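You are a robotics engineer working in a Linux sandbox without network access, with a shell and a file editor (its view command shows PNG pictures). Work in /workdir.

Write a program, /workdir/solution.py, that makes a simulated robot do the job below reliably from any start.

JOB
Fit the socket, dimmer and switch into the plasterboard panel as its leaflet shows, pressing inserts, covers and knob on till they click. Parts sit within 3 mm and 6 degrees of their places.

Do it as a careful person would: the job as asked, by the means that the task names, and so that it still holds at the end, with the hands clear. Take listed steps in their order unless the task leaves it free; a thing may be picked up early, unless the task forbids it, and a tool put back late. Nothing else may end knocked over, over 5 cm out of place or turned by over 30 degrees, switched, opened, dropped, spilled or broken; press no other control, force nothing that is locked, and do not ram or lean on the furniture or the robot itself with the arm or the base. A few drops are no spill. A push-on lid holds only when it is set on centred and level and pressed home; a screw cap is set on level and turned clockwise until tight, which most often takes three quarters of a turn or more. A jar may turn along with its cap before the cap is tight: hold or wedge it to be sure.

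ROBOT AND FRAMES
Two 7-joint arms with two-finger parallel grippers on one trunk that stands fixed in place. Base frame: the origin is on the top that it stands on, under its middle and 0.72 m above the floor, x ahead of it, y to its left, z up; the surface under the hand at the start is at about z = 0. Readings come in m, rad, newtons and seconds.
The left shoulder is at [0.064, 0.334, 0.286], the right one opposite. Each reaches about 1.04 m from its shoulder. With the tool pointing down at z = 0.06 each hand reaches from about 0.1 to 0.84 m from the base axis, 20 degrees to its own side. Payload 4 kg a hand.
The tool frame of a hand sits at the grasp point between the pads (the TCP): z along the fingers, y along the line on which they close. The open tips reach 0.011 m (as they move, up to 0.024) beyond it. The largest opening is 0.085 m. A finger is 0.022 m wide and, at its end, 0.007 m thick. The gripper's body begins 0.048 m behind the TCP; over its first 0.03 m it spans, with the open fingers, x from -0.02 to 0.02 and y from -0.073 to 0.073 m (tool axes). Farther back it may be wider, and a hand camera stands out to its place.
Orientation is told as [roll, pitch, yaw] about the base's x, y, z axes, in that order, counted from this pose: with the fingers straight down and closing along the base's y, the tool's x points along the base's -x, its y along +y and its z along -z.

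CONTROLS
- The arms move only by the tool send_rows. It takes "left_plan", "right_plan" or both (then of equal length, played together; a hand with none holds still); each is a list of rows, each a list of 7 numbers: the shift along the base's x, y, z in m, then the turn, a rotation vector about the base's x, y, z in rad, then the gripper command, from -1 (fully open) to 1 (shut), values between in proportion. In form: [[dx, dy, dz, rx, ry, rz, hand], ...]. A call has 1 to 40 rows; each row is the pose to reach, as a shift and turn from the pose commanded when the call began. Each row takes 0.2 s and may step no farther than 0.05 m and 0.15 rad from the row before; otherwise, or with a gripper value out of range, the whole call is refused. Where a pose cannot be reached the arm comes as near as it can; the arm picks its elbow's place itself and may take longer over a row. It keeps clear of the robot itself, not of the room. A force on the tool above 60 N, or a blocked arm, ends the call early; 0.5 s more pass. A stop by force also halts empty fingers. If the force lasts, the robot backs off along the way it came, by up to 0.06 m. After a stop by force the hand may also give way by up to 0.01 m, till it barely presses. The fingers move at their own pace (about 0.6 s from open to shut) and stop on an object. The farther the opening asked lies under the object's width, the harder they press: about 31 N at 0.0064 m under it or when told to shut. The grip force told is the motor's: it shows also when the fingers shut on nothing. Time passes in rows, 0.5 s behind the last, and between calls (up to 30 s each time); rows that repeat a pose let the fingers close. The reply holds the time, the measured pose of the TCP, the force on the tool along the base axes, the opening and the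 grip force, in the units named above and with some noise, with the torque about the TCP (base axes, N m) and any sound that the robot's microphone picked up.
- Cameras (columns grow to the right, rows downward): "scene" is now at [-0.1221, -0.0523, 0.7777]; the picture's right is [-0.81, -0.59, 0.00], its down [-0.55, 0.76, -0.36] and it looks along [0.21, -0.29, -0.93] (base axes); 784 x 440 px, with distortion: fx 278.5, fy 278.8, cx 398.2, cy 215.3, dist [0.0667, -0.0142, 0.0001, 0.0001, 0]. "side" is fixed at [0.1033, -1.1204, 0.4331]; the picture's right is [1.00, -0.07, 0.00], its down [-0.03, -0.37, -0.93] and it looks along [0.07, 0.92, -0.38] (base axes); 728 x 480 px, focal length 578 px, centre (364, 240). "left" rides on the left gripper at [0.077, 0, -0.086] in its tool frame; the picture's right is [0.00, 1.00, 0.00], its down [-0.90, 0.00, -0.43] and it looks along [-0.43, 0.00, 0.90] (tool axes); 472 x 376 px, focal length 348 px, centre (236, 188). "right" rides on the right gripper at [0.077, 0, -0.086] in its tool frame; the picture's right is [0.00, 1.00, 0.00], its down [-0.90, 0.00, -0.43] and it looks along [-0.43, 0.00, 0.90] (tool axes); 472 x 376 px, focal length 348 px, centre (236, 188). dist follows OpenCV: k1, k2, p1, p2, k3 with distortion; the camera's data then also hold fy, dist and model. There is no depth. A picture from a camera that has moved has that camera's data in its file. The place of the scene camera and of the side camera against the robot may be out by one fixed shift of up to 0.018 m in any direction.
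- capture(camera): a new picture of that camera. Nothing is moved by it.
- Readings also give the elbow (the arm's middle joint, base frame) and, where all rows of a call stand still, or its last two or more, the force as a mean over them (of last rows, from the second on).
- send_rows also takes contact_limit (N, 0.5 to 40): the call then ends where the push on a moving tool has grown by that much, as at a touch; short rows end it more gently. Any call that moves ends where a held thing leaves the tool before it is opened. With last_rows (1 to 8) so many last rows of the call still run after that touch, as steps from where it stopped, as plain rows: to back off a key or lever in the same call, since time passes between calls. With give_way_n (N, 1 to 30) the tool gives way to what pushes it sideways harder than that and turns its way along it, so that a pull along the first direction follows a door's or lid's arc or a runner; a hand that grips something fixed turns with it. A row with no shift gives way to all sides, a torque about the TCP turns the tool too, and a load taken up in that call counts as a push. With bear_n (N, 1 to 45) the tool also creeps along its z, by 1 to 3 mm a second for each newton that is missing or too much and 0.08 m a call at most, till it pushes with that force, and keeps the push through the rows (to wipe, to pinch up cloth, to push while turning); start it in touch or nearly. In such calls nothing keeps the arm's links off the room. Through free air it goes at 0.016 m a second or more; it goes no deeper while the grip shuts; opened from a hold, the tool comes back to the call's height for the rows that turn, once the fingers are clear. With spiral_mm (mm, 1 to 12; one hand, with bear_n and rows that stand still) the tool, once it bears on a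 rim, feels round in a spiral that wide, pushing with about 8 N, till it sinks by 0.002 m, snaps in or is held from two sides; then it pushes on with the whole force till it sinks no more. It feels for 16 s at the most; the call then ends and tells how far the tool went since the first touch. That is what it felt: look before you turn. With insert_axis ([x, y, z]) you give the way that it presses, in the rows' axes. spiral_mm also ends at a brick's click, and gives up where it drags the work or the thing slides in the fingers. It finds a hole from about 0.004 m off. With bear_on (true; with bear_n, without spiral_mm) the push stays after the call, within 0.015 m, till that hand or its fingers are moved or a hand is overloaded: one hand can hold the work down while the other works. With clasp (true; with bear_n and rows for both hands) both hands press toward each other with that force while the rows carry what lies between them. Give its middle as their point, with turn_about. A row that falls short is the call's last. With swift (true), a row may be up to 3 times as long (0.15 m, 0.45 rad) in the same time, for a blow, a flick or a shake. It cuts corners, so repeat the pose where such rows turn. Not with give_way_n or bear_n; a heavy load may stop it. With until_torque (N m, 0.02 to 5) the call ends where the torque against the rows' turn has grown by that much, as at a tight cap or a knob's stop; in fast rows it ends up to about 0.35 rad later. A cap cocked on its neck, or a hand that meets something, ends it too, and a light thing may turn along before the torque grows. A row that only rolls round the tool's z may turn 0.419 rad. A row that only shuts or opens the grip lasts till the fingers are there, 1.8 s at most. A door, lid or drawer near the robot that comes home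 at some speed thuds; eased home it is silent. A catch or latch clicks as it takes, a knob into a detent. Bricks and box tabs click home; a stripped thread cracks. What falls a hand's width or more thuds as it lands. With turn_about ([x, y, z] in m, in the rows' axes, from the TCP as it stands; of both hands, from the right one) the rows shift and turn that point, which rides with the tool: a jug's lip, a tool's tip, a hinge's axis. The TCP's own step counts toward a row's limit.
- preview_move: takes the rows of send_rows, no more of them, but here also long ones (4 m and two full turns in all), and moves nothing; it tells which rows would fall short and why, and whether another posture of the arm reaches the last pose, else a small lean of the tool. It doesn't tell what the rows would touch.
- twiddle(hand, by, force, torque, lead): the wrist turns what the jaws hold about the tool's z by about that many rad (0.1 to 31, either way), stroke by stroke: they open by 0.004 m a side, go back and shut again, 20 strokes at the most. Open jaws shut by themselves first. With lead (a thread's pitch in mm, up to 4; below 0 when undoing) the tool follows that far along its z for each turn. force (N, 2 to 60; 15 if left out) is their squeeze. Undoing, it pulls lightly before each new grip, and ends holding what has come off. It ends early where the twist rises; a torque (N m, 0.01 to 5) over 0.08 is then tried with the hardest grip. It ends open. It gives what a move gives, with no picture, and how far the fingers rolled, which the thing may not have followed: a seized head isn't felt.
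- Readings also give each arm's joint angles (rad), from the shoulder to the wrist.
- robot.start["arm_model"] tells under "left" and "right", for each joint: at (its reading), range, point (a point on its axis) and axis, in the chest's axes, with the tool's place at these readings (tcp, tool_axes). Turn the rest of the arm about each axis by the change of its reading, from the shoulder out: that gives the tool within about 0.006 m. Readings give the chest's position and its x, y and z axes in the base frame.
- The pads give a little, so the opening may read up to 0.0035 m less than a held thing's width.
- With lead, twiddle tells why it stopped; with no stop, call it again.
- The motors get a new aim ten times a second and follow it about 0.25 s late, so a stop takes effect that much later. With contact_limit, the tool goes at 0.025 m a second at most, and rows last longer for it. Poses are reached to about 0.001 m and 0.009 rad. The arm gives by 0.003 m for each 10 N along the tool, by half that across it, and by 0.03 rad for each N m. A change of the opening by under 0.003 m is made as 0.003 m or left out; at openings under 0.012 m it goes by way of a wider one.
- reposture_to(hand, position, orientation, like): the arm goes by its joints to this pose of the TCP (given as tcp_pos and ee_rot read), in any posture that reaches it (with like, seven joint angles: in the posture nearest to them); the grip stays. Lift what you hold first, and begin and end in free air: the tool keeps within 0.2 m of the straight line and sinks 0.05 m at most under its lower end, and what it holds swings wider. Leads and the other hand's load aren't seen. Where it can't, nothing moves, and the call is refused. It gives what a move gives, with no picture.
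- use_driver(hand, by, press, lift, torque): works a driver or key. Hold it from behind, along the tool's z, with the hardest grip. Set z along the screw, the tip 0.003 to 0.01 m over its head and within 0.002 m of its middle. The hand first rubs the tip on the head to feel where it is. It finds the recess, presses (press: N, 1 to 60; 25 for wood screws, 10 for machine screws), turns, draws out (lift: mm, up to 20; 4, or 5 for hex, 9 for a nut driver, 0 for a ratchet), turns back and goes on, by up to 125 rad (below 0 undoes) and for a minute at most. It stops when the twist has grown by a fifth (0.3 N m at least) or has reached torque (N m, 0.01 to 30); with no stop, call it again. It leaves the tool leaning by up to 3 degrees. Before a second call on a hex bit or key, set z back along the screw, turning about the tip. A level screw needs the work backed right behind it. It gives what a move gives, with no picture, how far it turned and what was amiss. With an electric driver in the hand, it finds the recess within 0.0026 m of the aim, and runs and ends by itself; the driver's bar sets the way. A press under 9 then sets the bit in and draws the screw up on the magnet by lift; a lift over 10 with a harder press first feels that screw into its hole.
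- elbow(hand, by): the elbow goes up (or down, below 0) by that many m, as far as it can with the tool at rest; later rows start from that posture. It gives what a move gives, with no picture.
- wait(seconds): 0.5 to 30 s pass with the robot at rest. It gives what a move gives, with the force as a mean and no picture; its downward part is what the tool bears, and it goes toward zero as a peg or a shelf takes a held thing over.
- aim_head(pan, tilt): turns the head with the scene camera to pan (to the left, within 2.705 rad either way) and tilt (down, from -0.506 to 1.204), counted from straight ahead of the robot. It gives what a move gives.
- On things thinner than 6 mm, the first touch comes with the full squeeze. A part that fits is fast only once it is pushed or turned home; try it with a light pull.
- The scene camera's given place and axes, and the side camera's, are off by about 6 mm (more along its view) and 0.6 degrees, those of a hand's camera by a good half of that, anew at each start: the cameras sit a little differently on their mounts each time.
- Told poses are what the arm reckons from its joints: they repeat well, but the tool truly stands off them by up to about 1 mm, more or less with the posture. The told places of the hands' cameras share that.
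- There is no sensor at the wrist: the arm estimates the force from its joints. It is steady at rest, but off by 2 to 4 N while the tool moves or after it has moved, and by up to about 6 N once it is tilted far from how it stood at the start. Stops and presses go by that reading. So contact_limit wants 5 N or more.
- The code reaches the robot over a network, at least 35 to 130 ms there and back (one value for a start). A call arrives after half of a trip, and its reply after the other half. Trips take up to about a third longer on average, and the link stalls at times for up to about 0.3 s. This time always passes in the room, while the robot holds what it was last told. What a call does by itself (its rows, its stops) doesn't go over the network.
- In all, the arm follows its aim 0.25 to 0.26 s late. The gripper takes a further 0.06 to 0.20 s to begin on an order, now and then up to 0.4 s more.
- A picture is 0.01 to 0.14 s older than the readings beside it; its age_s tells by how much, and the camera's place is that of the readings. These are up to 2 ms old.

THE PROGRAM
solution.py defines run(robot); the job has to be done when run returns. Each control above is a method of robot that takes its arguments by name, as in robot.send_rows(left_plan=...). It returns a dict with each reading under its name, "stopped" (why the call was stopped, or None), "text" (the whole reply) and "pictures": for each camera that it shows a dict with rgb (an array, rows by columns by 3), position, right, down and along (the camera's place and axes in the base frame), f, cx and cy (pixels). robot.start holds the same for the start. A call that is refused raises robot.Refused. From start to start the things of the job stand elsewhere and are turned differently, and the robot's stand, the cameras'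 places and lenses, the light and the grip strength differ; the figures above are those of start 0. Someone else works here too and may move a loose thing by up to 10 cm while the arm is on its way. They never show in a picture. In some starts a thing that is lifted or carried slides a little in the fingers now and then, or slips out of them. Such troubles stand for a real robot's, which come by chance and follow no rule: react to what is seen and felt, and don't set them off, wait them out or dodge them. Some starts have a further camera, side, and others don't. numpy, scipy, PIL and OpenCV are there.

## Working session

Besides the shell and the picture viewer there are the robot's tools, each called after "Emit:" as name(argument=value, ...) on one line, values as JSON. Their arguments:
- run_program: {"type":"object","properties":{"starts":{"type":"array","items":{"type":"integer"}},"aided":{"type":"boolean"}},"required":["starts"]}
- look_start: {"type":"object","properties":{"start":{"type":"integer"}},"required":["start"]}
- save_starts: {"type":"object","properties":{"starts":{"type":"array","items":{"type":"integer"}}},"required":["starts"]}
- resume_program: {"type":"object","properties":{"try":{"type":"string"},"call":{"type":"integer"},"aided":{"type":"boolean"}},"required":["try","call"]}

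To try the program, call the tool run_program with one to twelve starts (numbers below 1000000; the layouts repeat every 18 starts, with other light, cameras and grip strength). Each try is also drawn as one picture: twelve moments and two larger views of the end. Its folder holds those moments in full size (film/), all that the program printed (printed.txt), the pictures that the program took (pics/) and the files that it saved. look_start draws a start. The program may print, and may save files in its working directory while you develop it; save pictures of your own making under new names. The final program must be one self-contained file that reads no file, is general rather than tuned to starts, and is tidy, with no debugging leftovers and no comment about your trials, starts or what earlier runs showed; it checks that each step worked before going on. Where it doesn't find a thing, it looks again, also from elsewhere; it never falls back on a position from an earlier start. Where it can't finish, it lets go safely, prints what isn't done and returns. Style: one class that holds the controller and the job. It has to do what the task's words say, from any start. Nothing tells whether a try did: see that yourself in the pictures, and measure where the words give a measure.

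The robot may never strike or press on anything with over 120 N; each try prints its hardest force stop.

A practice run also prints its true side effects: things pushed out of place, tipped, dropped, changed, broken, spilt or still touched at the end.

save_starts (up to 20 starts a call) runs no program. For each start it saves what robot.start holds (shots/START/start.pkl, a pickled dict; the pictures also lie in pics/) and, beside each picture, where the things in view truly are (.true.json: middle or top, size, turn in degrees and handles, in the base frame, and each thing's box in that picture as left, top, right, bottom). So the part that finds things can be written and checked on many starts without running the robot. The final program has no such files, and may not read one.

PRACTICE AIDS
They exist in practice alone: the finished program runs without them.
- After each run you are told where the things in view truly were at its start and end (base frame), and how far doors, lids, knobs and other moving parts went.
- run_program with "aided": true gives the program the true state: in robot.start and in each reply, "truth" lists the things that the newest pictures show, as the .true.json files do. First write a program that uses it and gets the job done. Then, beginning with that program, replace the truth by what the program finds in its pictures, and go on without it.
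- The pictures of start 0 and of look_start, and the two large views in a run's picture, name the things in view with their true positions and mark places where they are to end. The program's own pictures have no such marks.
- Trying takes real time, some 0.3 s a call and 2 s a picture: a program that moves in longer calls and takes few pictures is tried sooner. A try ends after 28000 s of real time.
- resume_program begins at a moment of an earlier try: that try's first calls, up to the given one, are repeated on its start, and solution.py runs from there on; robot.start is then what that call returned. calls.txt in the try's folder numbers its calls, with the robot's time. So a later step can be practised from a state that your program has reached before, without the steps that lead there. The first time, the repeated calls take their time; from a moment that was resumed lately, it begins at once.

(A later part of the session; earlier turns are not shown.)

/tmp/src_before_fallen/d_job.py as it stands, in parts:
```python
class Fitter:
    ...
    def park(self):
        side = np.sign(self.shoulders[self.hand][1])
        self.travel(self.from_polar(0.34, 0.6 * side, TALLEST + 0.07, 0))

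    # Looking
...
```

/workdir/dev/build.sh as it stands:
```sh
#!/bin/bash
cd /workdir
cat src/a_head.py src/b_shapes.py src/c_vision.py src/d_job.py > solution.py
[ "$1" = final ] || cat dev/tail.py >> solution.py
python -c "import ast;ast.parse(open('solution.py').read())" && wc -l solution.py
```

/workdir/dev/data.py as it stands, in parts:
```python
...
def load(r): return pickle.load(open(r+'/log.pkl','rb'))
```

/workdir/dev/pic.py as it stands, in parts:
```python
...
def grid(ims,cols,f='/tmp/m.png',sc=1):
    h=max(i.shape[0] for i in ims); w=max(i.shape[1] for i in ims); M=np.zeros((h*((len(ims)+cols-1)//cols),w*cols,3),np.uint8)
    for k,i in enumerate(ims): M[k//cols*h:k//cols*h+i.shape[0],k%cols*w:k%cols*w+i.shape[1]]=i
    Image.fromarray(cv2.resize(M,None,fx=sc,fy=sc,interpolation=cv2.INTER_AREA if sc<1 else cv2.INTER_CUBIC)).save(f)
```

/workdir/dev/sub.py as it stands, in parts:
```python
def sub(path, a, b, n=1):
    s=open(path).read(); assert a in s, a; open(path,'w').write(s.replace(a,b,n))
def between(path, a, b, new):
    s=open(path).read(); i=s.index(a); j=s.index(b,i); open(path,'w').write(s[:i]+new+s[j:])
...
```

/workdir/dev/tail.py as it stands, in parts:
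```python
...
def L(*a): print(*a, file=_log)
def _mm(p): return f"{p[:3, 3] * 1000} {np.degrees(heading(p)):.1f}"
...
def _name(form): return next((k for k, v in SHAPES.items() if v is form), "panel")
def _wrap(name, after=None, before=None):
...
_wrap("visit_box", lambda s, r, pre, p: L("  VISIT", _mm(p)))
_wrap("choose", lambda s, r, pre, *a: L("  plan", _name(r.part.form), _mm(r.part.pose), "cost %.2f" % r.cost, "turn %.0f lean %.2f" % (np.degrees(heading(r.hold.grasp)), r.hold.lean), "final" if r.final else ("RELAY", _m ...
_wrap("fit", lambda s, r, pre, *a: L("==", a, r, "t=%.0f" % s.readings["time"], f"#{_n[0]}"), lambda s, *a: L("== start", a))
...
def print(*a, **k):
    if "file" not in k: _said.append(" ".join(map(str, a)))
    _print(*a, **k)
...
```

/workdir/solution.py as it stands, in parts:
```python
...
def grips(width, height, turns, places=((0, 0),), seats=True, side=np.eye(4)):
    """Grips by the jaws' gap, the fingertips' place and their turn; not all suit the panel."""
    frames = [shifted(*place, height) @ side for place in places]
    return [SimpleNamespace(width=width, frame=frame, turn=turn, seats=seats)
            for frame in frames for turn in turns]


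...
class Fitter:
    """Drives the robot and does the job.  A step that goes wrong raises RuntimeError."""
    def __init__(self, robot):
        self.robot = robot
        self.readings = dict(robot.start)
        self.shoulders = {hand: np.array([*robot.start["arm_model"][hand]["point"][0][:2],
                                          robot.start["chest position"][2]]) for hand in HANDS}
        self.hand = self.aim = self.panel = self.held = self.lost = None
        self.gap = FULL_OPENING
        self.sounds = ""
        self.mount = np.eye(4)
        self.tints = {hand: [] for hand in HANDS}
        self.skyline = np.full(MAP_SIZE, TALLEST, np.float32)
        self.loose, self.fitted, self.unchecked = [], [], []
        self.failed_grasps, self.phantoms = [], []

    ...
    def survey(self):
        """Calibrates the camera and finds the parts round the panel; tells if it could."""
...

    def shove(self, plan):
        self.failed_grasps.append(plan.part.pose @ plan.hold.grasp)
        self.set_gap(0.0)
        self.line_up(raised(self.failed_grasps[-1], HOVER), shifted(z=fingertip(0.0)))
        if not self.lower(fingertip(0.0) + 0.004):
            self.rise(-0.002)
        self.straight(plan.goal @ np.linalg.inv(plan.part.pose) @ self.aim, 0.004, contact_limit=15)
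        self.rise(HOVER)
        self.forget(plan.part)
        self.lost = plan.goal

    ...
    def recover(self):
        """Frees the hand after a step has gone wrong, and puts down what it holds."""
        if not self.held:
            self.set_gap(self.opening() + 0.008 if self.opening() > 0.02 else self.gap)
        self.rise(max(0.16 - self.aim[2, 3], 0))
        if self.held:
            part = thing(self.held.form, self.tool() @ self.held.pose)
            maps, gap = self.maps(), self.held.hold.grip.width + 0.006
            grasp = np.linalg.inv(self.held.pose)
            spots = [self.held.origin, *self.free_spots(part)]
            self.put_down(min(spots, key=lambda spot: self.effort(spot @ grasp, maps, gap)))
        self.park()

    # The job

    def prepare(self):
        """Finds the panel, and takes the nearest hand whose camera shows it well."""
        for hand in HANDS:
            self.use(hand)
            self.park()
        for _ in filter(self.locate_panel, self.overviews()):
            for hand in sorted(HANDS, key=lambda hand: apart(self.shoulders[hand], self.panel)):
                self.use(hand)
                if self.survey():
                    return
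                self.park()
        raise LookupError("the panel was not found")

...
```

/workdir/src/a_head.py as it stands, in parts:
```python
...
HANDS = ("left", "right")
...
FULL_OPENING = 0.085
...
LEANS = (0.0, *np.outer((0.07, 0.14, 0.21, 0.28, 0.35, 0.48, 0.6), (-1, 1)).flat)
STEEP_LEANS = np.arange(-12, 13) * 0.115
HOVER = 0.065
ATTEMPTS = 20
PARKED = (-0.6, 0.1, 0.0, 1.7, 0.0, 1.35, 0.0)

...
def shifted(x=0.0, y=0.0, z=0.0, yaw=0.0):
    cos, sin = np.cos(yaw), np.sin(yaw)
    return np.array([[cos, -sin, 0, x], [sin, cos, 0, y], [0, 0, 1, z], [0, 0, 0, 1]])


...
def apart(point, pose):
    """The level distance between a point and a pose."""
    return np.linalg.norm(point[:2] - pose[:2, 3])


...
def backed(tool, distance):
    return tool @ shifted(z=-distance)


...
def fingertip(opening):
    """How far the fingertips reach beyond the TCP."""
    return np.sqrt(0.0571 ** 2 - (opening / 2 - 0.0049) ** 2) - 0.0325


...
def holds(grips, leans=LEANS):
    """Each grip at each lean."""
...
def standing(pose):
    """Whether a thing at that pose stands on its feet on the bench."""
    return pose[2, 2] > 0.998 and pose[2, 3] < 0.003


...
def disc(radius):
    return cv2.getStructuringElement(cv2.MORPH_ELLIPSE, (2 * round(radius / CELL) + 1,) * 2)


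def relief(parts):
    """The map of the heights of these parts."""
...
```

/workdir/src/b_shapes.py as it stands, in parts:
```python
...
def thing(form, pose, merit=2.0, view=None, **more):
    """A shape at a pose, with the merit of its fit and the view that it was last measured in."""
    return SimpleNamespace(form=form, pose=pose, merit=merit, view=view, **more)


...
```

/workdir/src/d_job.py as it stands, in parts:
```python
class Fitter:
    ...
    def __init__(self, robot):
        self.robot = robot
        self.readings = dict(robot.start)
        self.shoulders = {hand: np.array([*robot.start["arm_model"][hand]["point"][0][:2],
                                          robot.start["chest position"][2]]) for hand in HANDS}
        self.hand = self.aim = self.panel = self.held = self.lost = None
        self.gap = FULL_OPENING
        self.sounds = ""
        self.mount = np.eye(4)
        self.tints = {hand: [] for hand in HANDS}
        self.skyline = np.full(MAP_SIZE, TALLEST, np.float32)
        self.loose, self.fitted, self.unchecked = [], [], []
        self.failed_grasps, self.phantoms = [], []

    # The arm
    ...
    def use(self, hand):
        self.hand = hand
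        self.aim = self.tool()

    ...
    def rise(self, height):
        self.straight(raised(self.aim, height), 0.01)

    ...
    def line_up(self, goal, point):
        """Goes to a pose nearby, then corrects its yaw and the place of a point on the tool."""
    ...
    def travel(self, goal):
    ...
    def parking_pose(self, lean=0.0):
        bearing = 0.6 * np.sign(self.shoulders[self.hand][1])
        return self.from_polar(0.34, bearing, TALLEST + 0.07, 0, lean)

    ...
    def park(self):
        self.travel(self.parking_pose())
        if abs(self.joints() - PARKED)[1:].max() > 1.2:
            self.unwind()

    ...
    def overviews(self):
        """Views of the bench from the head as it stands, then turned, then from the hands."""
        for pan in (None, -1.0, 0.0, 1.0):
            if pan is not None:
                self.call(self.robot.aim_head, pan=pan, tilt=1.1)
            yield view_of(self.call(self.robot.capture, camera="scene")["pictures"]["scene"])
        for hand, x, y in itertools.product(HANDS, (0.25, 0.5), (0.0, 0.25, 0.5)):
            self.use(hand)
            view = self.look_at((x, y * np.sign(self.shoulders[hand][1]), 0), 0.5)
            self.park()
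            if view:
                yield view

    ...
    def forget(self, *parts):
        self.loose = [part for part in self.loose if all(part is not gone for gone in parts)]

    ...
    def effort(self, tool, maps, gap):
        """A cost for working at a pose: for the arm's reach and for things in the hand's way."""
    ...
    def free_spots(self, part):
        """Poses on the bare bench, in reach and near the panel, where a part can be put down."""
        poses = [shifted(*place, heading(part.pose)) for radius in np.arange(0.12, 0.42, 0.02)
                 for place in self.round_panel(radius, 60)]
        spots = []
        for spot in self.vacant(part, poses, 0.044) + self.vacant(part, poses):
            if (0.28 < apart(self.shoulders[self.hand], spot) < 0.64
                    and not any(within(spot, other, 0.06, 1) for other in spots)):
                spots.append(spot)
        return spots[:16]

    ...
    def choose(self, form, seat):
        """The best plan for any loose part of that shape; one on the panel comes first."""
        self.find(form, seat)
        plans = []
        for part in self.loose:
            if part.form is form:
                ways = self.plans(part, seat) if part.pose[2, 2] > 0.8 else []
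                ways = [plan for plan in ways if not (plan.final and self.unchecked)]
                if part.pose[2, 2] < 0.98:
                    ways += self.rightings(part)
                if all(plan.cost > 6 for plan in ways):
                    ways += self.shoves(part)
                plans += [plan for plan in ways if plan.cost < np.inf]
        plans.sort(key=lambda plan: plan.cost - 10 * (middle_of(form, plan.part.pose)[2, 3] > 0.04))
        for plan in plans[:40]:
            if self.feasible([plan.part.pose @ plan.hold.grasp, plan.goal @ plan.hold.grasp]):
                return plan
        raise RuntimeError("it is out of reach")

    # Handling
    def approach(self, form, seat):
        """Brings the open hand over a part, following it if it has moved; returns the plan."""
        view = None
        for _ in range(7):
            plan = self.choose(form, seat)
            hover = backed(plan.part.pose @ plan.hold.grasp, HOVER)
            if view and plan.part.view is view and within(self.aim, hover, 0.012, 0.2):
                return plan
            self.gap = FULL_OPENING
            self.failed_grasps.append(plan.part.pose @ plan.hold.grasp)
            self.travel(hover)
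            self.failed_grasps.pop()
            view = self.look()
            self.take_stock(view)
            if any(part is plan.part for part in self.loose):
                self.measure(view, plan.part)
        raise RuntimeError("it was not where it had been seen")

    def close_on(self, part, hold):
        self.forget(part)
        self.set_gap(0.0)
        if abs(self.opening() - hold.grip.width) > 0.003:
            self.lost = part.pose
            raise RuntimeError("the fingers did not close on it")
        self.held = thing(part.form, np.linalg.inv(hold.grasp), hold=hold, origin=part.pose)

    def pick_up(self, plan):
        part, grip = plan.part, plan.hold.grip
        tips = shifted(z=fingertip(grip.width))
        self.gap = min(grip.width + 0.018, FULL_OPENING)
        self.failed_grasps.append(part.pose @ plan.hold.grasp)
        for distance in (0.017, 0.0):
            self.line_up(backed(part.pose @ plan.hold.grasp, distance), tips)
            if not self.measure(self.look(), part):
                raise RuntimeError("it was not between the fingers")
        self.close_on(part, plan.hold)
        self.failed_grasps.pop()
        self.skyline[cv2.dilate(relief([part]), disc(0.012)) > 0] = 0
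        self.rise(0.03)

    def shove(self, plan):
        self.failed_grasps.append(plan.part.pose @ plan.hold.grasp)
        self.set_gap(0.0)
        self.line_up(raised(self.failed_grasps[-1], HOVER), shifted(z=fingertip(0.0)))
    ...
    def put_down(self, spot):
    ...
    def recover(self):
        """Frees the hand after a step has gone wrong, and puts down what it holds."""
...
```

```bash
cd /workdir && cat dev/pic.py; python3 -c "
exec(open('dev/pic.py').read())
d='runs/043_start48/pics/'
ims=[np.array(Image.open(d+f).convert('RGB')) for f in ['000_right.png','008_right.png','012_right.png','015_right.png','019_right.png','022_right.png']]
grid(ims,3)
"; head -20 runs/043_start48/log.txt | cut -c1-200
```

```text
import sys,json,glob
from PIL import Image
exec(''.join(open(f'/workdir/src/{n}.py').read() for n in('a_head','b_shapes','c_vision','d_job')))
np.set_printoptions(precision=2,suppress=True,linewidth=200)
def loadpic(f):
    p=json.load(open(f[:-4]+'.json')); p['rgb']=np.array(Image.open(f).convert('RGB')); return p
def loadview(f):
    p=loadpic(f); v=view_of(p); v.rgb=p['rgb']; return v
PAL=np.zeros((128,3),np.uint8)
for k,c in{WOOD:(190,160,110),PALE:(255,255,255),DARK:(70,70,70),GREEN:(0,200,0),ORANGE:(255,90,0),BLUE:(0,0,255),OTHER:(255,0,255)}.items(): PAL[k]=c
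def grid(ims,cols,f='/tmp/m.png',sc=1):
    h=max(i.shape[0] for i in ims); w=max(i.shape[1] for i in ims); M=np.zeros((h*((len(ims)+cols-1)//cols),w*cols,3),np.uint8)
    for k,i in enumerate(ims): M[k//cols*h:k//cols*h+i.shape[0],k%cols*w:k%cols*w+i.shape[1]]=i
    Image.fromarray(cv2.resize(M,None,fx=sc,fy=sc,interpolation=cv2.INTER_AREA if sc<1 else cv2.INTER_CUBIC)).save(f)
  travel #1 [340.6 522.  326.3] -145.6 [0.34, 0.6, 0.35, 0.0, 0.0, 0.0] j [ 0.4  0.1  1.1  1.7 -0.1  1.4  0.1]
  travel #2 [ 340.6 -522.   326.3] 145.6 [0.34, -0.6, 0.35, 0.0, 0.0, 0.0] j [-0.7  0.1 -0.1  1.7  0.   1.3 -0. ]
  travel #5 [ 489.8 -297.8  334.8] 180.0 [0.34, 0.09, 0.34, -0.09, 0.3, 0.0] j [-0.3  0.1 -0.4  1.7  0.1  1.  -0.2]
  travel #8 [ 395.7 -102.4  334.8] 180.0 [0.33, 0.75, 0.34, -0.75, 0.3, 0.0] j [ 0.1  0.1 -0.7  1.7  0.3  1.1 -0.9]
  travel #11 [188.5 -38.  334.8] 150.0 [0.34, 1.43, 0.34, -1.95, 0.3, 0.0] j [ 0.9  0.1 -0.6  1.7  0.3  1.5 -2.1]
  travel #14 [ 247.5 -533.2  334.8] 15.0 [0.33, -0.58, 0.34, -2.3, 0.3, 0.0] j [-0.2  0.   0.4  1.8  0.2  1.5 -2.3]
  travel #17 [ 419.6 -462.2  334.8] 105.0 [0.34, -0.13, 0.34, -1.18, 0.3, 0.0] j [-0.   0.1  0.1  1.7  0.3  1.2 -1.2]
calibrated right 5 [ 272.  -297.8    0. ] -90.6 [0. 0. 0.] [0. 0. 0.]
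loose []
  travel #19 [ 340.6 -522.   326.3] 145.6 [0.34, -0.6, 0.35, 0.0, 0.0, 0.0] j [-0.4  0.1  0.3  1.7 -0.   1.4  0. ]
  travel #21 [ 481.1 -227.   326.2] 120.0 [0.56, -0.89, 0.32, -0.15, 0.45, 0.0] j [ 1.1  0.7  0.4  1.  -0.4  1.1  0.3]
  travel #24 [411.8 -74.5 334.8] 120.0 [0.45, -0.82, 0.34, -0.23, 0.3, 0.0] j [ 1.1  0.3  0.5  1.4 -0.3  1.1  0.4]
  travel #27 [224.7 -23.  334.8] 75.0 [0.32, -0.95, 0.34, -0.88, 0.3, 0.0] j [ 1.2  0.   0.2  1.8 -0.3  1.2  1. ]
  travel #30 [  55.1 -158.3  334.8] 75.0 [0.4, -1.52, 0.34, -0.31, 0.3, 0.0] j [ 1.6  0.2  0.1  1.6 -0.1  1.1  0.4]
  infeasible [[0.61, -1.59, 0.34, 0.02, 0.3, 0.0]] row 4: the arm would meet the other arm; short by 0.012 m and 0.017 rad; no clear posture reaches the last pose from her
  infeasible [[0.62, -1.54, 0.34, -0.29, 0.3, 0.0]] row 4: the arm would meet the other arm; short by 0.009 m and 0.0 rad; no clear posture reaches the last pose from here)
  infeasible [[0.62, -1.64, 0.34, 0.34, 0.3, 0.0]] row 4: the arm would meet the other arm; short by 0.017 m and 0.035 rad; no clear posture reaches the last pose from her
  infeasible [[0.52, -1.6, 0.32, 0.03, 0.45, 0.0]] row 5: the arm would meet the other arm; short by 0.03 m and 0.052 rad; no clear posture reaches the last pose from here
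  infeasible [[0.53, -1.49, 0.32, -0.34, 0.45, 0.0]] row 5: the arm would meet the other arm; short by 0.032 m and 0.035 rad; no clear posture reaches the last pose from her
  infeasible [[0.59, -1.3, 0.28, -0.27, 0.6, 0.0]] row 6: the arm would meet the other arm; short by 0.04 m and 0.052 rad; another posture of the arm reaches the last pose
```

View /tmp/m.png

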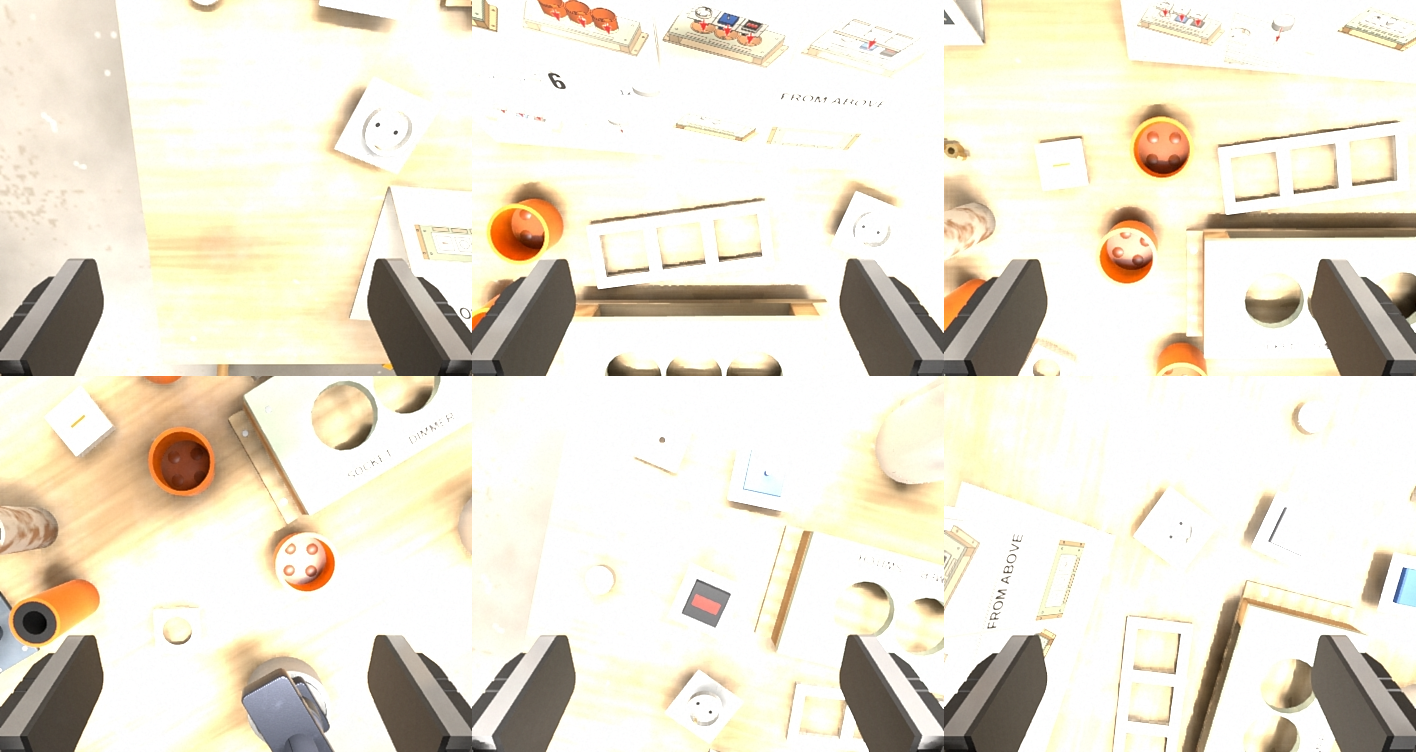

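```bash
cd /workdir && grep -E "^(loose|calibrated|==|  plan|  inspect)" runs/043_start48/log.txt | cut -c1-420 | head -40; python3 - <<'E'
import json
for t in json.load(open('/workdir/runs/043_start48/pics/000_scene.true.json')) if False else []: print(t)
E
ls shots/48/pics; python3 -c "
import json
d=json.load(open('/workdir/shots/48/pics/000_scene.true.json'))
for t in (d if isinstance(d,list) else d['things']): print(t.get('name'),t.get('middle'))
"; cat dev/sub.py
```

```text
calibrated right 5 [ 272.  -297.8    0. ] -90.6 [0. 0. 0.] [0. 0. 0.]
loose []
calibrated left 9 [ 259.9 -280.     0. ] -90.0 [0.8 0.6 0.6] [-2. -2. -7.]
loose [('switch rocker', 413.0, 39.0), ('wall box', 308.0, -41.0), ('wall box', 431.0, -83.0), ('wall box', 143.0, -103.0), ('socket cover', 144.0, 73.0), ('socket insert', 430.0, -489.0), ('switch insert', 301.0, -520.0), ('knob', 312.0, -651.0), ('dimmer insert', 142.0, -495.0), ('frame', 406.0, -264.0)]
== start ('wall box', 0)
  plan wall box [430.7 -82.8  -0.1] -3.0 cost 0.00 turn 112 lean 0.00 final
  plan wall box [430.6 -82.8  -0.1] -3.0 cost -0.30 turn 112 lean 0.00 final
  inspect [ 0.1  0.3 -0.1] [ 6.  4. -0.] sup 1.00 n 144
== ('wall box', 0) None t=129 #76
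== start ('wall box', 1)
  plan wall box [ 142.7 -102.9   -0. ] -33.0 cost 0.00 turn 135 lean 0.00 final
  plan wall box [ 142.7 -103.    -0.2] -31.5 cost -0.30 turn 135 lean 0.00 final
  inspect [-0.4 -0.  -0.3] [ 0.  2. -0.] sup 1.00 n 144
== ('wall box', 1) None t=160 #99
== start ('wall box', 2)
  plan wall box [308.2 -41.   -0.1] -22.5 cost 0.18 turn 112 lean 0.07 final
  plan wall box [308.2 -41.1  -0. ] -22.5 cost -0.12 turn 112 lean 0.07 final
  inspect [ 0.1 -0.2 -0.3] [5. 4. 0.] sup 1.00 n 144
== ('wall box', 2) None t=196 #126
== start ('socket insert', 0)
000_left.json
000_left.png
000_left.true.json
000_right.json
000_right.png
000_right.true.json
000_scene.json
000_scene.png
000_scene.true.json
000_side.json
000_side.png
000_side.true.json
wall box None
wall box None
wall box None
triple frame None
socket insert None
dimmer insert None
switch insert None
socket cover None
dimmer cover None
switch rocker None
dimmer knob None
panel leaflet None
worn stator None
wing nut None
new stator None
def sub(path, a, b, n=1):
    s=open(path).read(); assert a in s, a; open(path,'w').write(s.replace(a,b,n))
def between(path, a, b, new):
    s=open(path).read(); i=s.index(a); j=s.index(b,i); open(path,'w').write(s[:i]+new+s[j:])
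A,B,C,D,T='src/a_head.py','src/b_shapes.py','src/c_vision.py','src/d_job.py','dev/tail.py'
```

View /workdir/runs/043_start48/film.png

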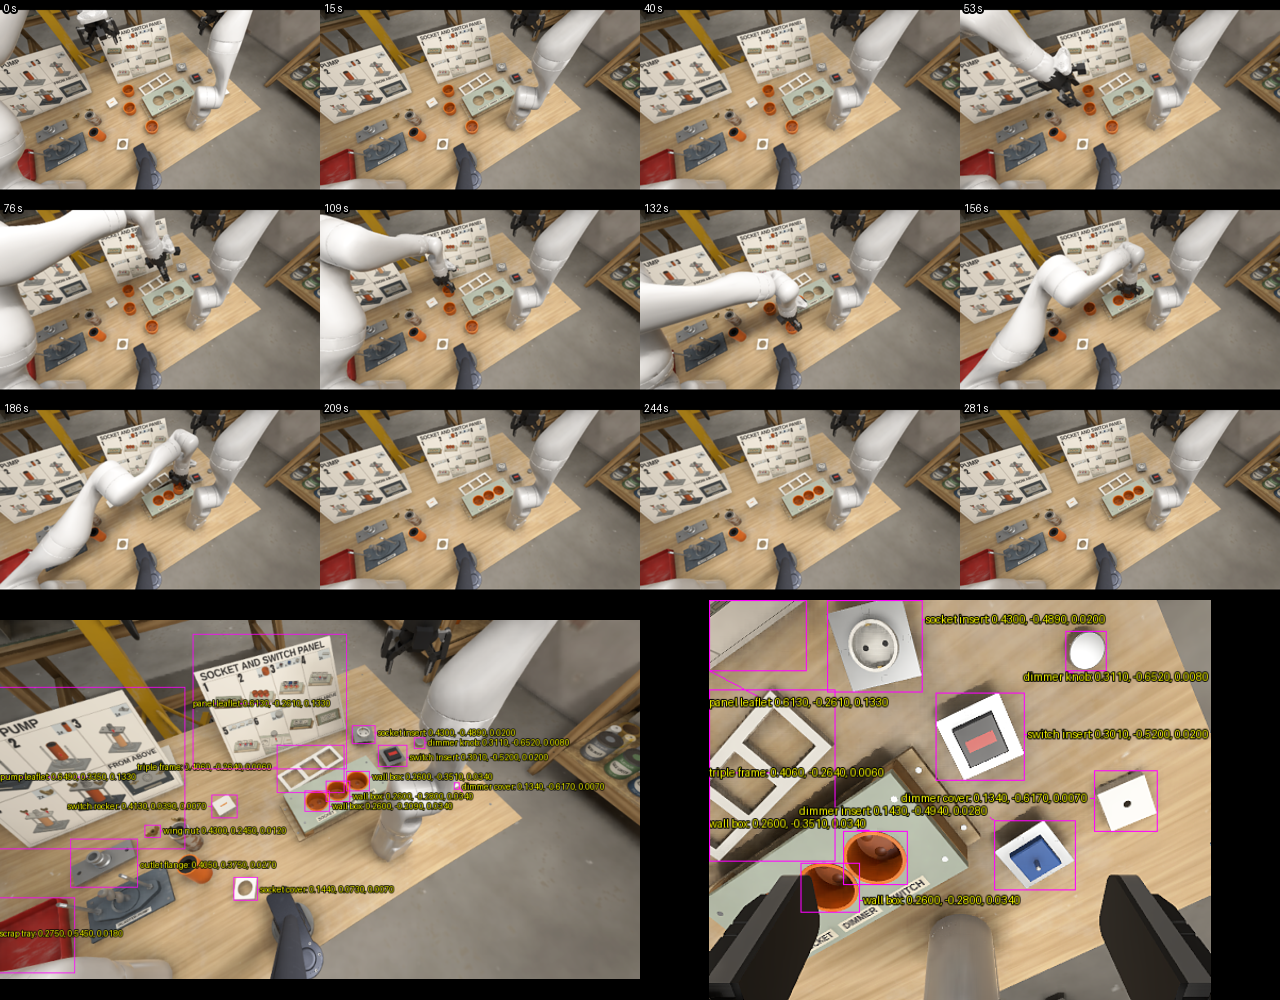

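```bash
cd /workdir && cp -r src src_before_fetch && grep -l "out of reach" runs/05[0-9]*/printed.txt runs/06*/printed.txt; python3 - <<'E'
exec(open('dev/sub.py').read())
sub(D,'''        self.failed_grasps, self.phantoms = [], []
''','''        self.failed_grasps, self.phantoms, self.blind_hands = [], [], []
''')
sub(D,'''        bearing = 0.6 * np.sign(self.shoulders[self.hand][1])
''','''        side = np.sign(self.shoulders[self.hand][1])
        bearing = side * (1.5 if self.hand in self.blind_hands else 0.6)
''')
sub(D,'''                    return
                self.park()
        raise LookupError("the panel''','''                    return
                self.blind_hands.append(hand)
                self.park()
        raise LookupError("the panel''')
sub(D,'''            if (0.28 < apart(self.shoulders[self.hand], spot) < 0.64
''','''            if (0.28 < apart(self.shoulders[self.hand], spot) < EASY_REACH
''')
sub(A,'''HOVER = 0.065
''','''HOVER = 0.065
EASY_REACH = 0.64
''')
sub(D,'''        """The best plan for any loose part of that shape; one on the panel comes first."""
''','''        """The best plan, if any, for a loose part of that shape; one on the panel comes first."""
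''')
sub(D,'''                return plan
        raise RuntimeError("it is out of reach")
''','''                return plan
        return None
''')
sub(D,'''            plan = self.choose(form, seat)
            hover =''','''            plan = self.choose(form, seat)
            if plan is None:
                self.fetch(next(part for part in self.loose if part.form is form))
                continue
            hover =''')
sub(D,'''        self.held = thing(part.form, np.linalg.inv(hold.grasp), hold=hold, origin=part.pose)
''','''        self.held = thing(part.form, np.linalg.inv(hold.grasp), hold=hold, origin=part.pose)
        self.skyline[cv2.dilate(relief([part]), disc(0.012)) > 0] = 0
''')
sub(D,'''        self.failed_grasps.pop()
        self.skyline[cv2.dilate(relief([part]), disc(0.012)) > 0] = 0
        self.rise(0.03)
''','''        self.failed_grasps.pop()
        self.rise(0.03)

    def fetch(self, part):
        """Has the other hand bring a far part nearer, going by where this hand's camera saw it."""
        def cost(hold, spot):
            return abs(hold.lean) + sum(self.effort(pose @ hold.grasp, maps, hold.grip.width + 0.018)
                                        for pose in (part.pose, spot))

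        worker, spots, maps = self.hand, self.free_spots(part), self.maps(part)
        if not (spots and standing(part.pose) and apart(self.shoulders[worker], part.pose) > EASY_REACH):
            raise RuntimeError("it is out of reach")
        self.park()
        self.use(HANDS[1 - HANDS.index(worker)])
        try:
            hold, spot = min(itertools.product(holds(part.form.grips, LEANS[:9]), spots),
                             key=lambda way: cost(*way))
            self.forget(part)
            self.lost = part.pose
            if cost(hold, spot) > 6:
                raise RuntimeError("it is out of reach")
            self.gap = min(hold.grip.width + 0.018, FULL_OPENING)
            self.travel(backed(part.pose @ hold.grasp, HOVER))
            self.line_up(part.pose @ hold.grasp, shifted(z=fingertip(hold.grip.width)))
            self.close_on(part, hold)
            self.lost = None
            self.rise(0.03)
            self.put_down(spot)
        finally:
            self.recover()
            self.use(worker)
''')
sub(T,'''lambda s, r, pre, *a: L("  plan",''','''lambda s, r, pre, *a: r and L("  plan",''')
open(T,'a').write('''_wrap("fetch", None, lambda s, p: L("  FETCH", _name(p.form), _mm(p.pose)))
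''')
E
dev/build.sh
```

```text
runs/050_start124/printed.txt
1828 solution.py
```

Emit:
run_program(starts=[48])

```text
start 48: the program ran to its end; ended at 1137 s after 575 calls; force stops 0; side effects: none; picture: runs/063_start48/film.png
truly, at the start (base frame, m): wall box middle [0.143, -0.103, 0.024], turned -122.0 degrees; wall box middle [0.308, -0.041, 0.024], turned -112.0 degrees; wall box middle [0.431, -0.083, 0.024], turned -92.0 degrees; triple frame middle [0.406, -0.264, 0.006], turned -82.0 degrees; socket insert middle [0.43, -0.489, 0.02], turned -112.0 degrees; dimmer insert middle [0.143, -0.494, 0.028], turned -87.0 degrees; switch insert middle [0.301, -0.52, 0.02], turned -99.0 degrees; socket cover middle [0.144, 0.073, 0.007], turned -118.0 degrees; dimmer cover middle [0.134, -0.617, 0.007], turned -97.0 degrees; switch rocker middle [0.413, 0.039, 0.007], turned -83.0 degrees; dimmer knob middle [0.311, -0.652, 0.008], turned -84.0 degrees; panel leaflet middle [0.613, -0.261, 0.133], turned -95.0 degrees; worn stator middle [0.34, 0.155, 0.05], turned -90.0 degrees; wing nut middle [0.43, 0.17, 0.012], turned -120.0 degrees; new stator middle [0.24, 0.16, 0.05], turned -90.0 degrees
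truly, at the end (base frame, m): wall box middle [0.26, -0.28, 0.034], turned -90.0 degrees; wall box middle [0.26, -0.351, 0.034], turned -90.0 degrees; wall box middle [0.26, -0.209, 0.034], turned -90.0 degrees; triple frame middle [0.259, -0.28, 0.062], turned -90.0 degrees; socket insert middle [0.26, -0.209, 0.05], turned -90.0 degrees; dimmer insert middle [0.26, -0.28, 0.057], turned -90.0 degrees; switch insert middle [0.26, -0.351, 0.05], turned -90.0 degrees; socket cover middle [0.26, -0.209, 0.066], turned -90.0 degrees; dimmer cover middle [0.26, -0.28, 0.066], turned -90.0 degrees; switch rocker middle [0.26, -0.351, 0.066], turned -90.0 degrees; dimmer knob middle [0.26, -0.28, 0.082], turned -107.0 degrees; scrap tray middle [0.275, 0.545, 0.018], turned -90.0 degrees; outlet flange middle [0.405, 0.375, 0.027], turned -87.0 degrees; pump leaflet middle [0.649, 0.335, 0.133], turned -90.0 degrees; wing nut middle [0.43, 0.245, 0.012], turned -70.0 degrees
dimmer insert: it is out of reach
dimmer cover: it is out of reach
```

```bash
cd /workdir && grep -vE "^  (travel|measure|held|drift|infeasible)|snap|touch|push" runs/063_start48/log.txt | cut -c1-260 | head -90; grep -c infeasible runs/063_start48/log.txt; grep infeasible runs/063_start48/log.txt | cut -c1-220 | awk 'NR%12==1' | head -20
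```

```text
calibrated right 5 [ 272.  -297.8    0. ] -90.6 [0. 0. 0.] [0. 0. 0.]
loose []
calibrated left 9 [ 259.9 -280.1    0. ] -90.0 [0.7 0.9 0.8] [-1. -1. -7.]
loose [('switch rocker', 413.0, 39.0), ('wall box', 308.0, -41.0), ('wall box', 430.0, -83.0), ('wall box', 143.0, -103.0), ('socket cover', 144.0, 72.0), ('socket insert', 430.0, -489.0), ('switch insert', 301.0, -521.0), ('knob', 312.0, -651.0), ('dimmer ins
== start ('wall box', 0)
  plan wall box [430.5 -82.8  -0.1] -0.0 cost 0.00 turn 112 lean 0.00 final
  plan wall box [430.5 -82.6  -0.2] -3.0 cost -0.30 turn 112 lean 0.00 final
   #72 t=144 {'contact_limit': 7} z=73.5 tip=56.6 F [-0.3, -0.3, 0.4] w 0.0672 the force on the tool changed by as much 
  lower_in True [-0.2  0.1 11.6] [-1. -1.  0.]
  inspect [-0.8 -0.2 -0.1] [ 4.  4. -0.] sup 0.99 n 143
== ('wall box', 0) None t=148 #76
== start ('wall box', 1)
  plan wall box [ 142.6 -103.3   -0.1] -31.5 cost 0.00 turn 135 lean 0.00 final
  plan wall box [ 142.8 -103.    -0.2] -31.5 cost -0.30 turn 135 lean 0.00 final
   #99 t=179 {'contact_limit': 7} z=73.4 tip=56.5 F [-1.0, -0.6, -0.2] w 0.0672 the force on the tool changed by as much 
  lower_in True [-0.6 -0.1 11.2] [ 3. -1. -3.]
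  inspect [ 0.2  0.4 -0.3] [-1.  5. -0.] sup 0.99 n 142
== ('wall box', 1) None t=183 #103
== start ('wall box', 2)
  plan wall box [307.9 -41.   -0.1] -22.5 cost 0.18 turn 112 lean 0.07 final
  plan wall box [308.1 -40.9  -0.2] -22.5 cost -0.12 turn 112 lean 0.07 final
   #126 t=215 {'contact_limit': 7} z=74.5 tip=56.9 F [-1.0, 0.1, 0.9] w 0.0672 the force on the tool changed by as much 
  lower_in True [ 0.1  0.3 11.9] [-1.  1. -1.]
  inspect [-0.1  0.3 -0.3] [2. 5. 0.] sup 0.99 n 143
== ('wall box', 2) None t=219 #130
== start ('socket insert', 0)
  FETCH socket insert [ 430.1 -488.9   -0. ] 68.0
  RECOVER #140 pic 30  w 0.052 [412.5 -69.8 114.6] 158.0 sup 0.99 []
  plan socket insert [412.7 -69.7   0. ] 68.0 cost 0.01 turn 45 lean 0.00 final
  plan socket insert [413.1 -69.8  -0. ] 67.9 cost -0.29 turn 45 lean 0.00 final
   #167 t=304 {'contact_limit': 7} z=89.3 tip=67.0 F [-0.8, -0.8, -1.4] w 0.0424 the force on the tool changed by as much 
  lower_in True [-0.   0.   1.8] [ 2. -0. -6.]
   #169 t=307 {'contact_limit': 22} z=86.1 tip=63.8 F [-0.2, -0.9, -1.4] w 0.0424 the force on the tool changed by as much 
  inspect [-0.5  0.  -0.5] [ -2.   2. -10.] sup 0.98 n 168
== ('socket insert', 0) None t=315 #174
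== start ('dimmer insert', 1)
  FETCH dimmer insert [ 142.2 -494.7   -0.1] 3.2
  unwind [ 0.5  0.1  1.2  1.7 -0.1  1.4  0.2] [-0.6  0.1  0.   1.7  0.   1.4  0. ]
  RECOVER #189 pic 38  w 0.06 [  84.1 -668.8  326.7] 94.1 sup 0.98 []
  RECOVER #192 pic 38  w 0.0848 [340.3 521.9 326.5] -145.5 sup 0.98 ['dimmer insert: it is out of reach']
  SEARCH dimmer insert [ 142.6 -494.7   27.5] #200-214 [('[ 142.3 -494.7   -0.3] -86.7', 'tilt 0.01')] merits [(572, 0.0), (572, 0.0), (572, 0.0)]
  FETCH dimmer insert [ 142.3 -494.7   -0.3] -86.7
   #237 t=452 {'contact_limit': 7} z=55.3 tip=31.1 F [1.2, -0.9, 0.2] w 0.044 the force on the tool changed by as much 
  RECOVER #239 pic 43  w 0.052 [ 403.2 -109.8  118.1] 93.1 sup 1.00 ['dimmer insert: it is out of reach']
  plan dimmer insert [401.  -85.9   0. ] -86.7 cost 0.01 turn 180 lean 0.00 final
  plan dimmer insert [400.8 -85.5  -0. ] 3.3 cost -0.29 turn 90 lean 0.00 final
   #260 t=493 {'contact_limit': 7} z=84.1 tip=62.0 F [-0.8, -0.7, 0.8] w 0.044 the force on the tool changed by as much 
  lower_in True [-0.1 -0.6  1.9] [-0.  1. -1.]
   #261 t=496 {'contact_limit': 22} z=84.1 tip=62.0 F [-1.1, 0.4, 1.1] w 0.044 the force on the tool changed by as much 
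  inspect [-0.1  0.4 -0.7] [4. 2. 4.] sup 0.99 n 158
== ('dimmer insert', 1) None t=504 #266
== start ('switch insert', 2)
  FETCH switch insert [ 300.9 -520.7   -0. ] 80.9
   #273 t=537 {'contact_limit': 7} z=52.1 tip=30.1 F [-0.5, 0.5, 2.3] w 0.044 the force on the tool changed by as much 
  RECOVER #275 pic 48  w 0.052 [413.1 -70.  117.3] 171.2 sup 0.99 ['dimmer insert: it is out of reach']
  UNWIND [-0.4  0.1  1.2  1.7 -0.1  1.4  0.2] [-1.   0.1  0.5  1.7 -0.   1.4  0.1]
  plan switch insert [412.7 -69.7   0. ] 80.9 cost 0.21 turn -0 lean 0.07 final
  plan switch insert [412.8 -69.7  -0.1] 81.0 cost -0.09 turn -0 lean 0.07 final
   #303 t=591 {'contact_limit': 7} z=85.0 tip=62.3 F [-1.1, -1.8, 0.1] w 0.044 the force on the tool changed by as much 
  lower_in True [-0.2  0.1  0.6] [3. 4. 1.]
  inspect [-0.   0.3 -0.8] [1. 1. 6.] sup 0.92 n 185
== ('switch insert', 2) None t=598 #308
== start ('frame', 1)
  plan frame [ 405.5 -264.    -0.2] 97.6 cost 2.22 turn -0 lean 0.35 ('RELAY', '[ 415.8 -190.1    0. ] 97.6')
  plan frame [ 405.8 -264.3    0. ] 97.6 cost 1.92 turn -0 lean 0.35 ('RELAY', '[ 415.8 -190.1    0. ] 97.6')
   #323 t=624 {'contact_limit': 7} z=30.4 tip=3.5 F [-1.2, -0.7, 0.6] w 0.0125 the force on the tool changed by as much 
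  plan frame [ 415.8 -190.1    0. ] 97.6 cost 0.33 turn -0 lean 0.00 final
  plan frame [ 416.3 -190.2   -0. ] 97.6 cost 0.03 turn -0 lean 0.00 final
  lower_in True [ 0.  -0.5 -0.1] [ 3. -1. -2.]
  inspect [-0.1 -0.3 -0.2] [ 0.  1. -0.] sup 1.00 n 236
== ('frame', 1) None t=655 #346
== start ('socket cover', 0)
  plan socket cover [144.2  72.5   0.1] 61.8 cost 0.24 turn 90 lean -0.14 final
  plan socket cover [144.3  72.5  -0. ] 61.8 cost -0.26 turn 90 lean 0.00 final
   #369 t=684 {'contact_limit': 7} z=88.4 tip=68.5 F [-0.2, 0.0, -0.1] w 0.0552 the force on the tool changed by as much 
  lower_in True [-0.  -0.1  3.2] [ 2. -4.  5.]
   #377 t=699 {'contact_limit': 7} z=86.4 tip=68.4 F [-0.7, 0.3, -0.4] w 0.0632 the force on the tool changed by as much 
   #383 t=708 {'contact_limit': 22} z=90.6 tip=70.7 F [-1.7, 0.4, 0.1] w 0.0552 the force on the tool changed by as much 
  inspect [ 0.1  0.4 -0.4] [ 5. -2. -0.] sup 0.95 n 99
== ('socket cover', 0) None t=716 #388
== start ('dimmer cover', 1)
  FETCH dimmer cover [ 133.7 -617.     0. ] 82.6
  RECOVER #389 pic 68  w 0.06 [  84.  -669.1  326.1] 94.0 sup 0.95 ['dimmer insert: it is out of reach']
  RECOVER #392 pic 68  w 0.0851 [340.6 522.6 326.4] -145.6 sup 0.95 ['dimmer cover: it is out of reach']
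  SEARCH dimmer cover [61.7 63.4  7. ] #410-423 [] merits [(-269, 0.9), (-391, 1.0), (-415, 0.7)]
   SHORT [ 207.5 1059.4  190.9] [ 337.  648. 2097.] [0.34, 0.6, 0.35, 0.0, 0.0, 0.0] [1.258, 1.328, -1.119, 0.56, 1.194, 0.962, -0.225] F [-1.1, -2.2, -1.9] left joints allow a turn about the tool's z of: [3.316, -2.793] | chest position: [0.0001, 0.0001, 0.28
   SHORT [  0.    0.  194.6] [ 1.  2. -0.] [0.7, -1.47, 0.3, -0.11, 0.6, -0.0] [1.258, 1.328, -1.119, 0.56, 1.194, 0.962, -0.225] F [-1.0, -2.2, -1.9] left joints allow a turn about the tool's z of: [3.316, -2.793] | chest position: [0.0001, 0.0001, 0.2859] | 
  unwind [ 1.3  1.3 -1.1  0.6  1.2  1.  -0.2] [-0.6  0.1  0.   1.7  0.   1.4  0. ]
  SEARCH dimmer cover [ 133.7 -616.9    7. ] #427-443 [('[ 133.9 -616.8   -0.4] 82.5', 'tilt 0.01')] merits [(372, 0.0), (372, 0.0), (372, 0.0)]
  FETCH dimmer cover [ 133.9 -616.8   -0.4] 82.5
38
  infeasible [[0.61, -1.59, 0.34, 0.02, 0.3, 0.0]] row 4: the arm would meet the other arm; short by 0.011 m and 0.017 rad; no clear posture reaches the last pose from her
  infeasible [[0.64, -1.46, 0.02, -0.06, 0.6, 0.0], [0.33, -1.47, 0.02, -0.05, 0.6, 0.0]] row 6: the arm would meet the other arm; short by 0.011 m and 0.035 rad; another posture of the arm reaches the last pos
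  infeasible [[0.68, -1.46, 0.04, -0.05, 0.48, 0.01], [0.37, -1.48, 0.04, -0.04, 0.48, 0.0]] row 14: the arm would meet the other arm; short by 0.004 m and 0.0 rad; another posture of the arm reaches the last pose
  infeasible [[0.66, -1.46, 0.22, -0.11, 0.6, 0.0]] row 18: the arm would meet the other arm; short by 0.051 m and 0.0 rad; no clear posture reaches the last pose from here
```

View /workdir/runs/063_start48/film.png

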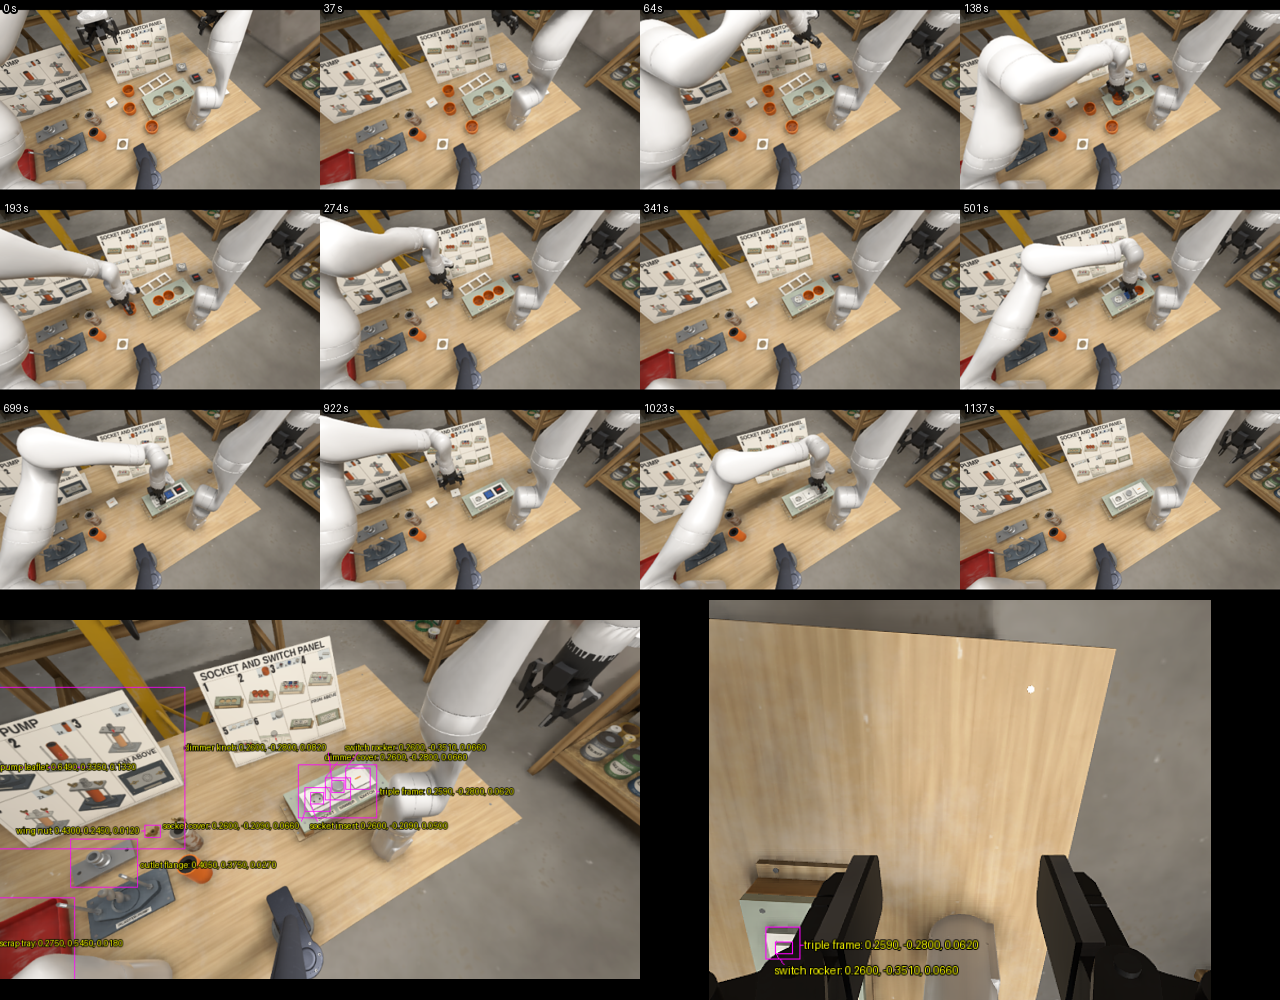

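```bash
cd /workdir && python3 - <<'E'
exec(open('dev/sub.py').read())
between(D,'    def fetch(self, part):','    def shove(self, plan):','''    def fetch(self, part):
        """Has the other hand bring a far part nearer, going by where the working hand saw it."""
        spots, maps = self.free_spots(part), self.maps(part)
        far = apart(self.shoulders[self.hand], part.pose) > EASY_REACH
        if not (far and spots and standing(part.pose)):
            raise RuntimeError("it is out of reach")
        self.park()
        self.use(next(hand for hand in HANDS if hand != self.worker))
        self.forget(part)
        self.lost = part.pose
        ways, gap = holds(part.form.grips, LEANS[:9]), part.form.grips[0].width + 0.018
        efforts = np.array([[self.effort(pose @ way.grasp, maps, gap) + abs(way.lean)
                             for way in ways] for pose in (part.pose, *spots)])
        costs = efforts[0] + efforts[1:]
        if costs.min() > 6:
            raise RuntimeError("the way to it is not seen to be clear")
        spot, way = np.unravel_index(costs.argmin(), costs.shape)
        tool = part.pose @ ways[way].grasp
        self.gap = min(gap, FULL_OPENING)
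        self.travel(backed(tool, HOVER))
        self.line_up(tool, shifted(z=fingertip(ways[way].grip.width)))
        self.close_on(part, ways[way])
        self.lost = None
        self.rise(0.03)
        self.put_down(spots[spot])
        self.recover()

''')
sub(D,'''        self.hand = self.aim = self.panel = self.held = self.lost = None
''','''        self.hand = self.worker = HANDS[0]
        self.aim = self.panel = self.held = self.lost = None
''')
sub(D,'''        """Frees the hand after a step has gone wrong, and puts down what it holds."""
''','''        """Frees the hand, puts down what it holds and parks it; the working hand is next."""
''')
sub(D,'''key=lambda spot: self.effort(spot @ grasp, maps, gap)))
        self.park()
''','''key=lambda spot: self.effort(spot @ grasp, maps, gap)))
        self.park()
        self.use(self.worker)
''')
sub(D,'''                if self.survey():
                    return
''','''                if self.survey():
                    self.worker = hand
                    return
''')
E
cat > dev/blind.py <<'E'

_calibrate = Fitter.calibrate
Fitter.calibrate = lambda s, views: s.hand == "left" and _calibrate(s, views)
E
dev/build.sh; cat dev/blind.py >> solution.py
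```

```text
1829 solution.py
```

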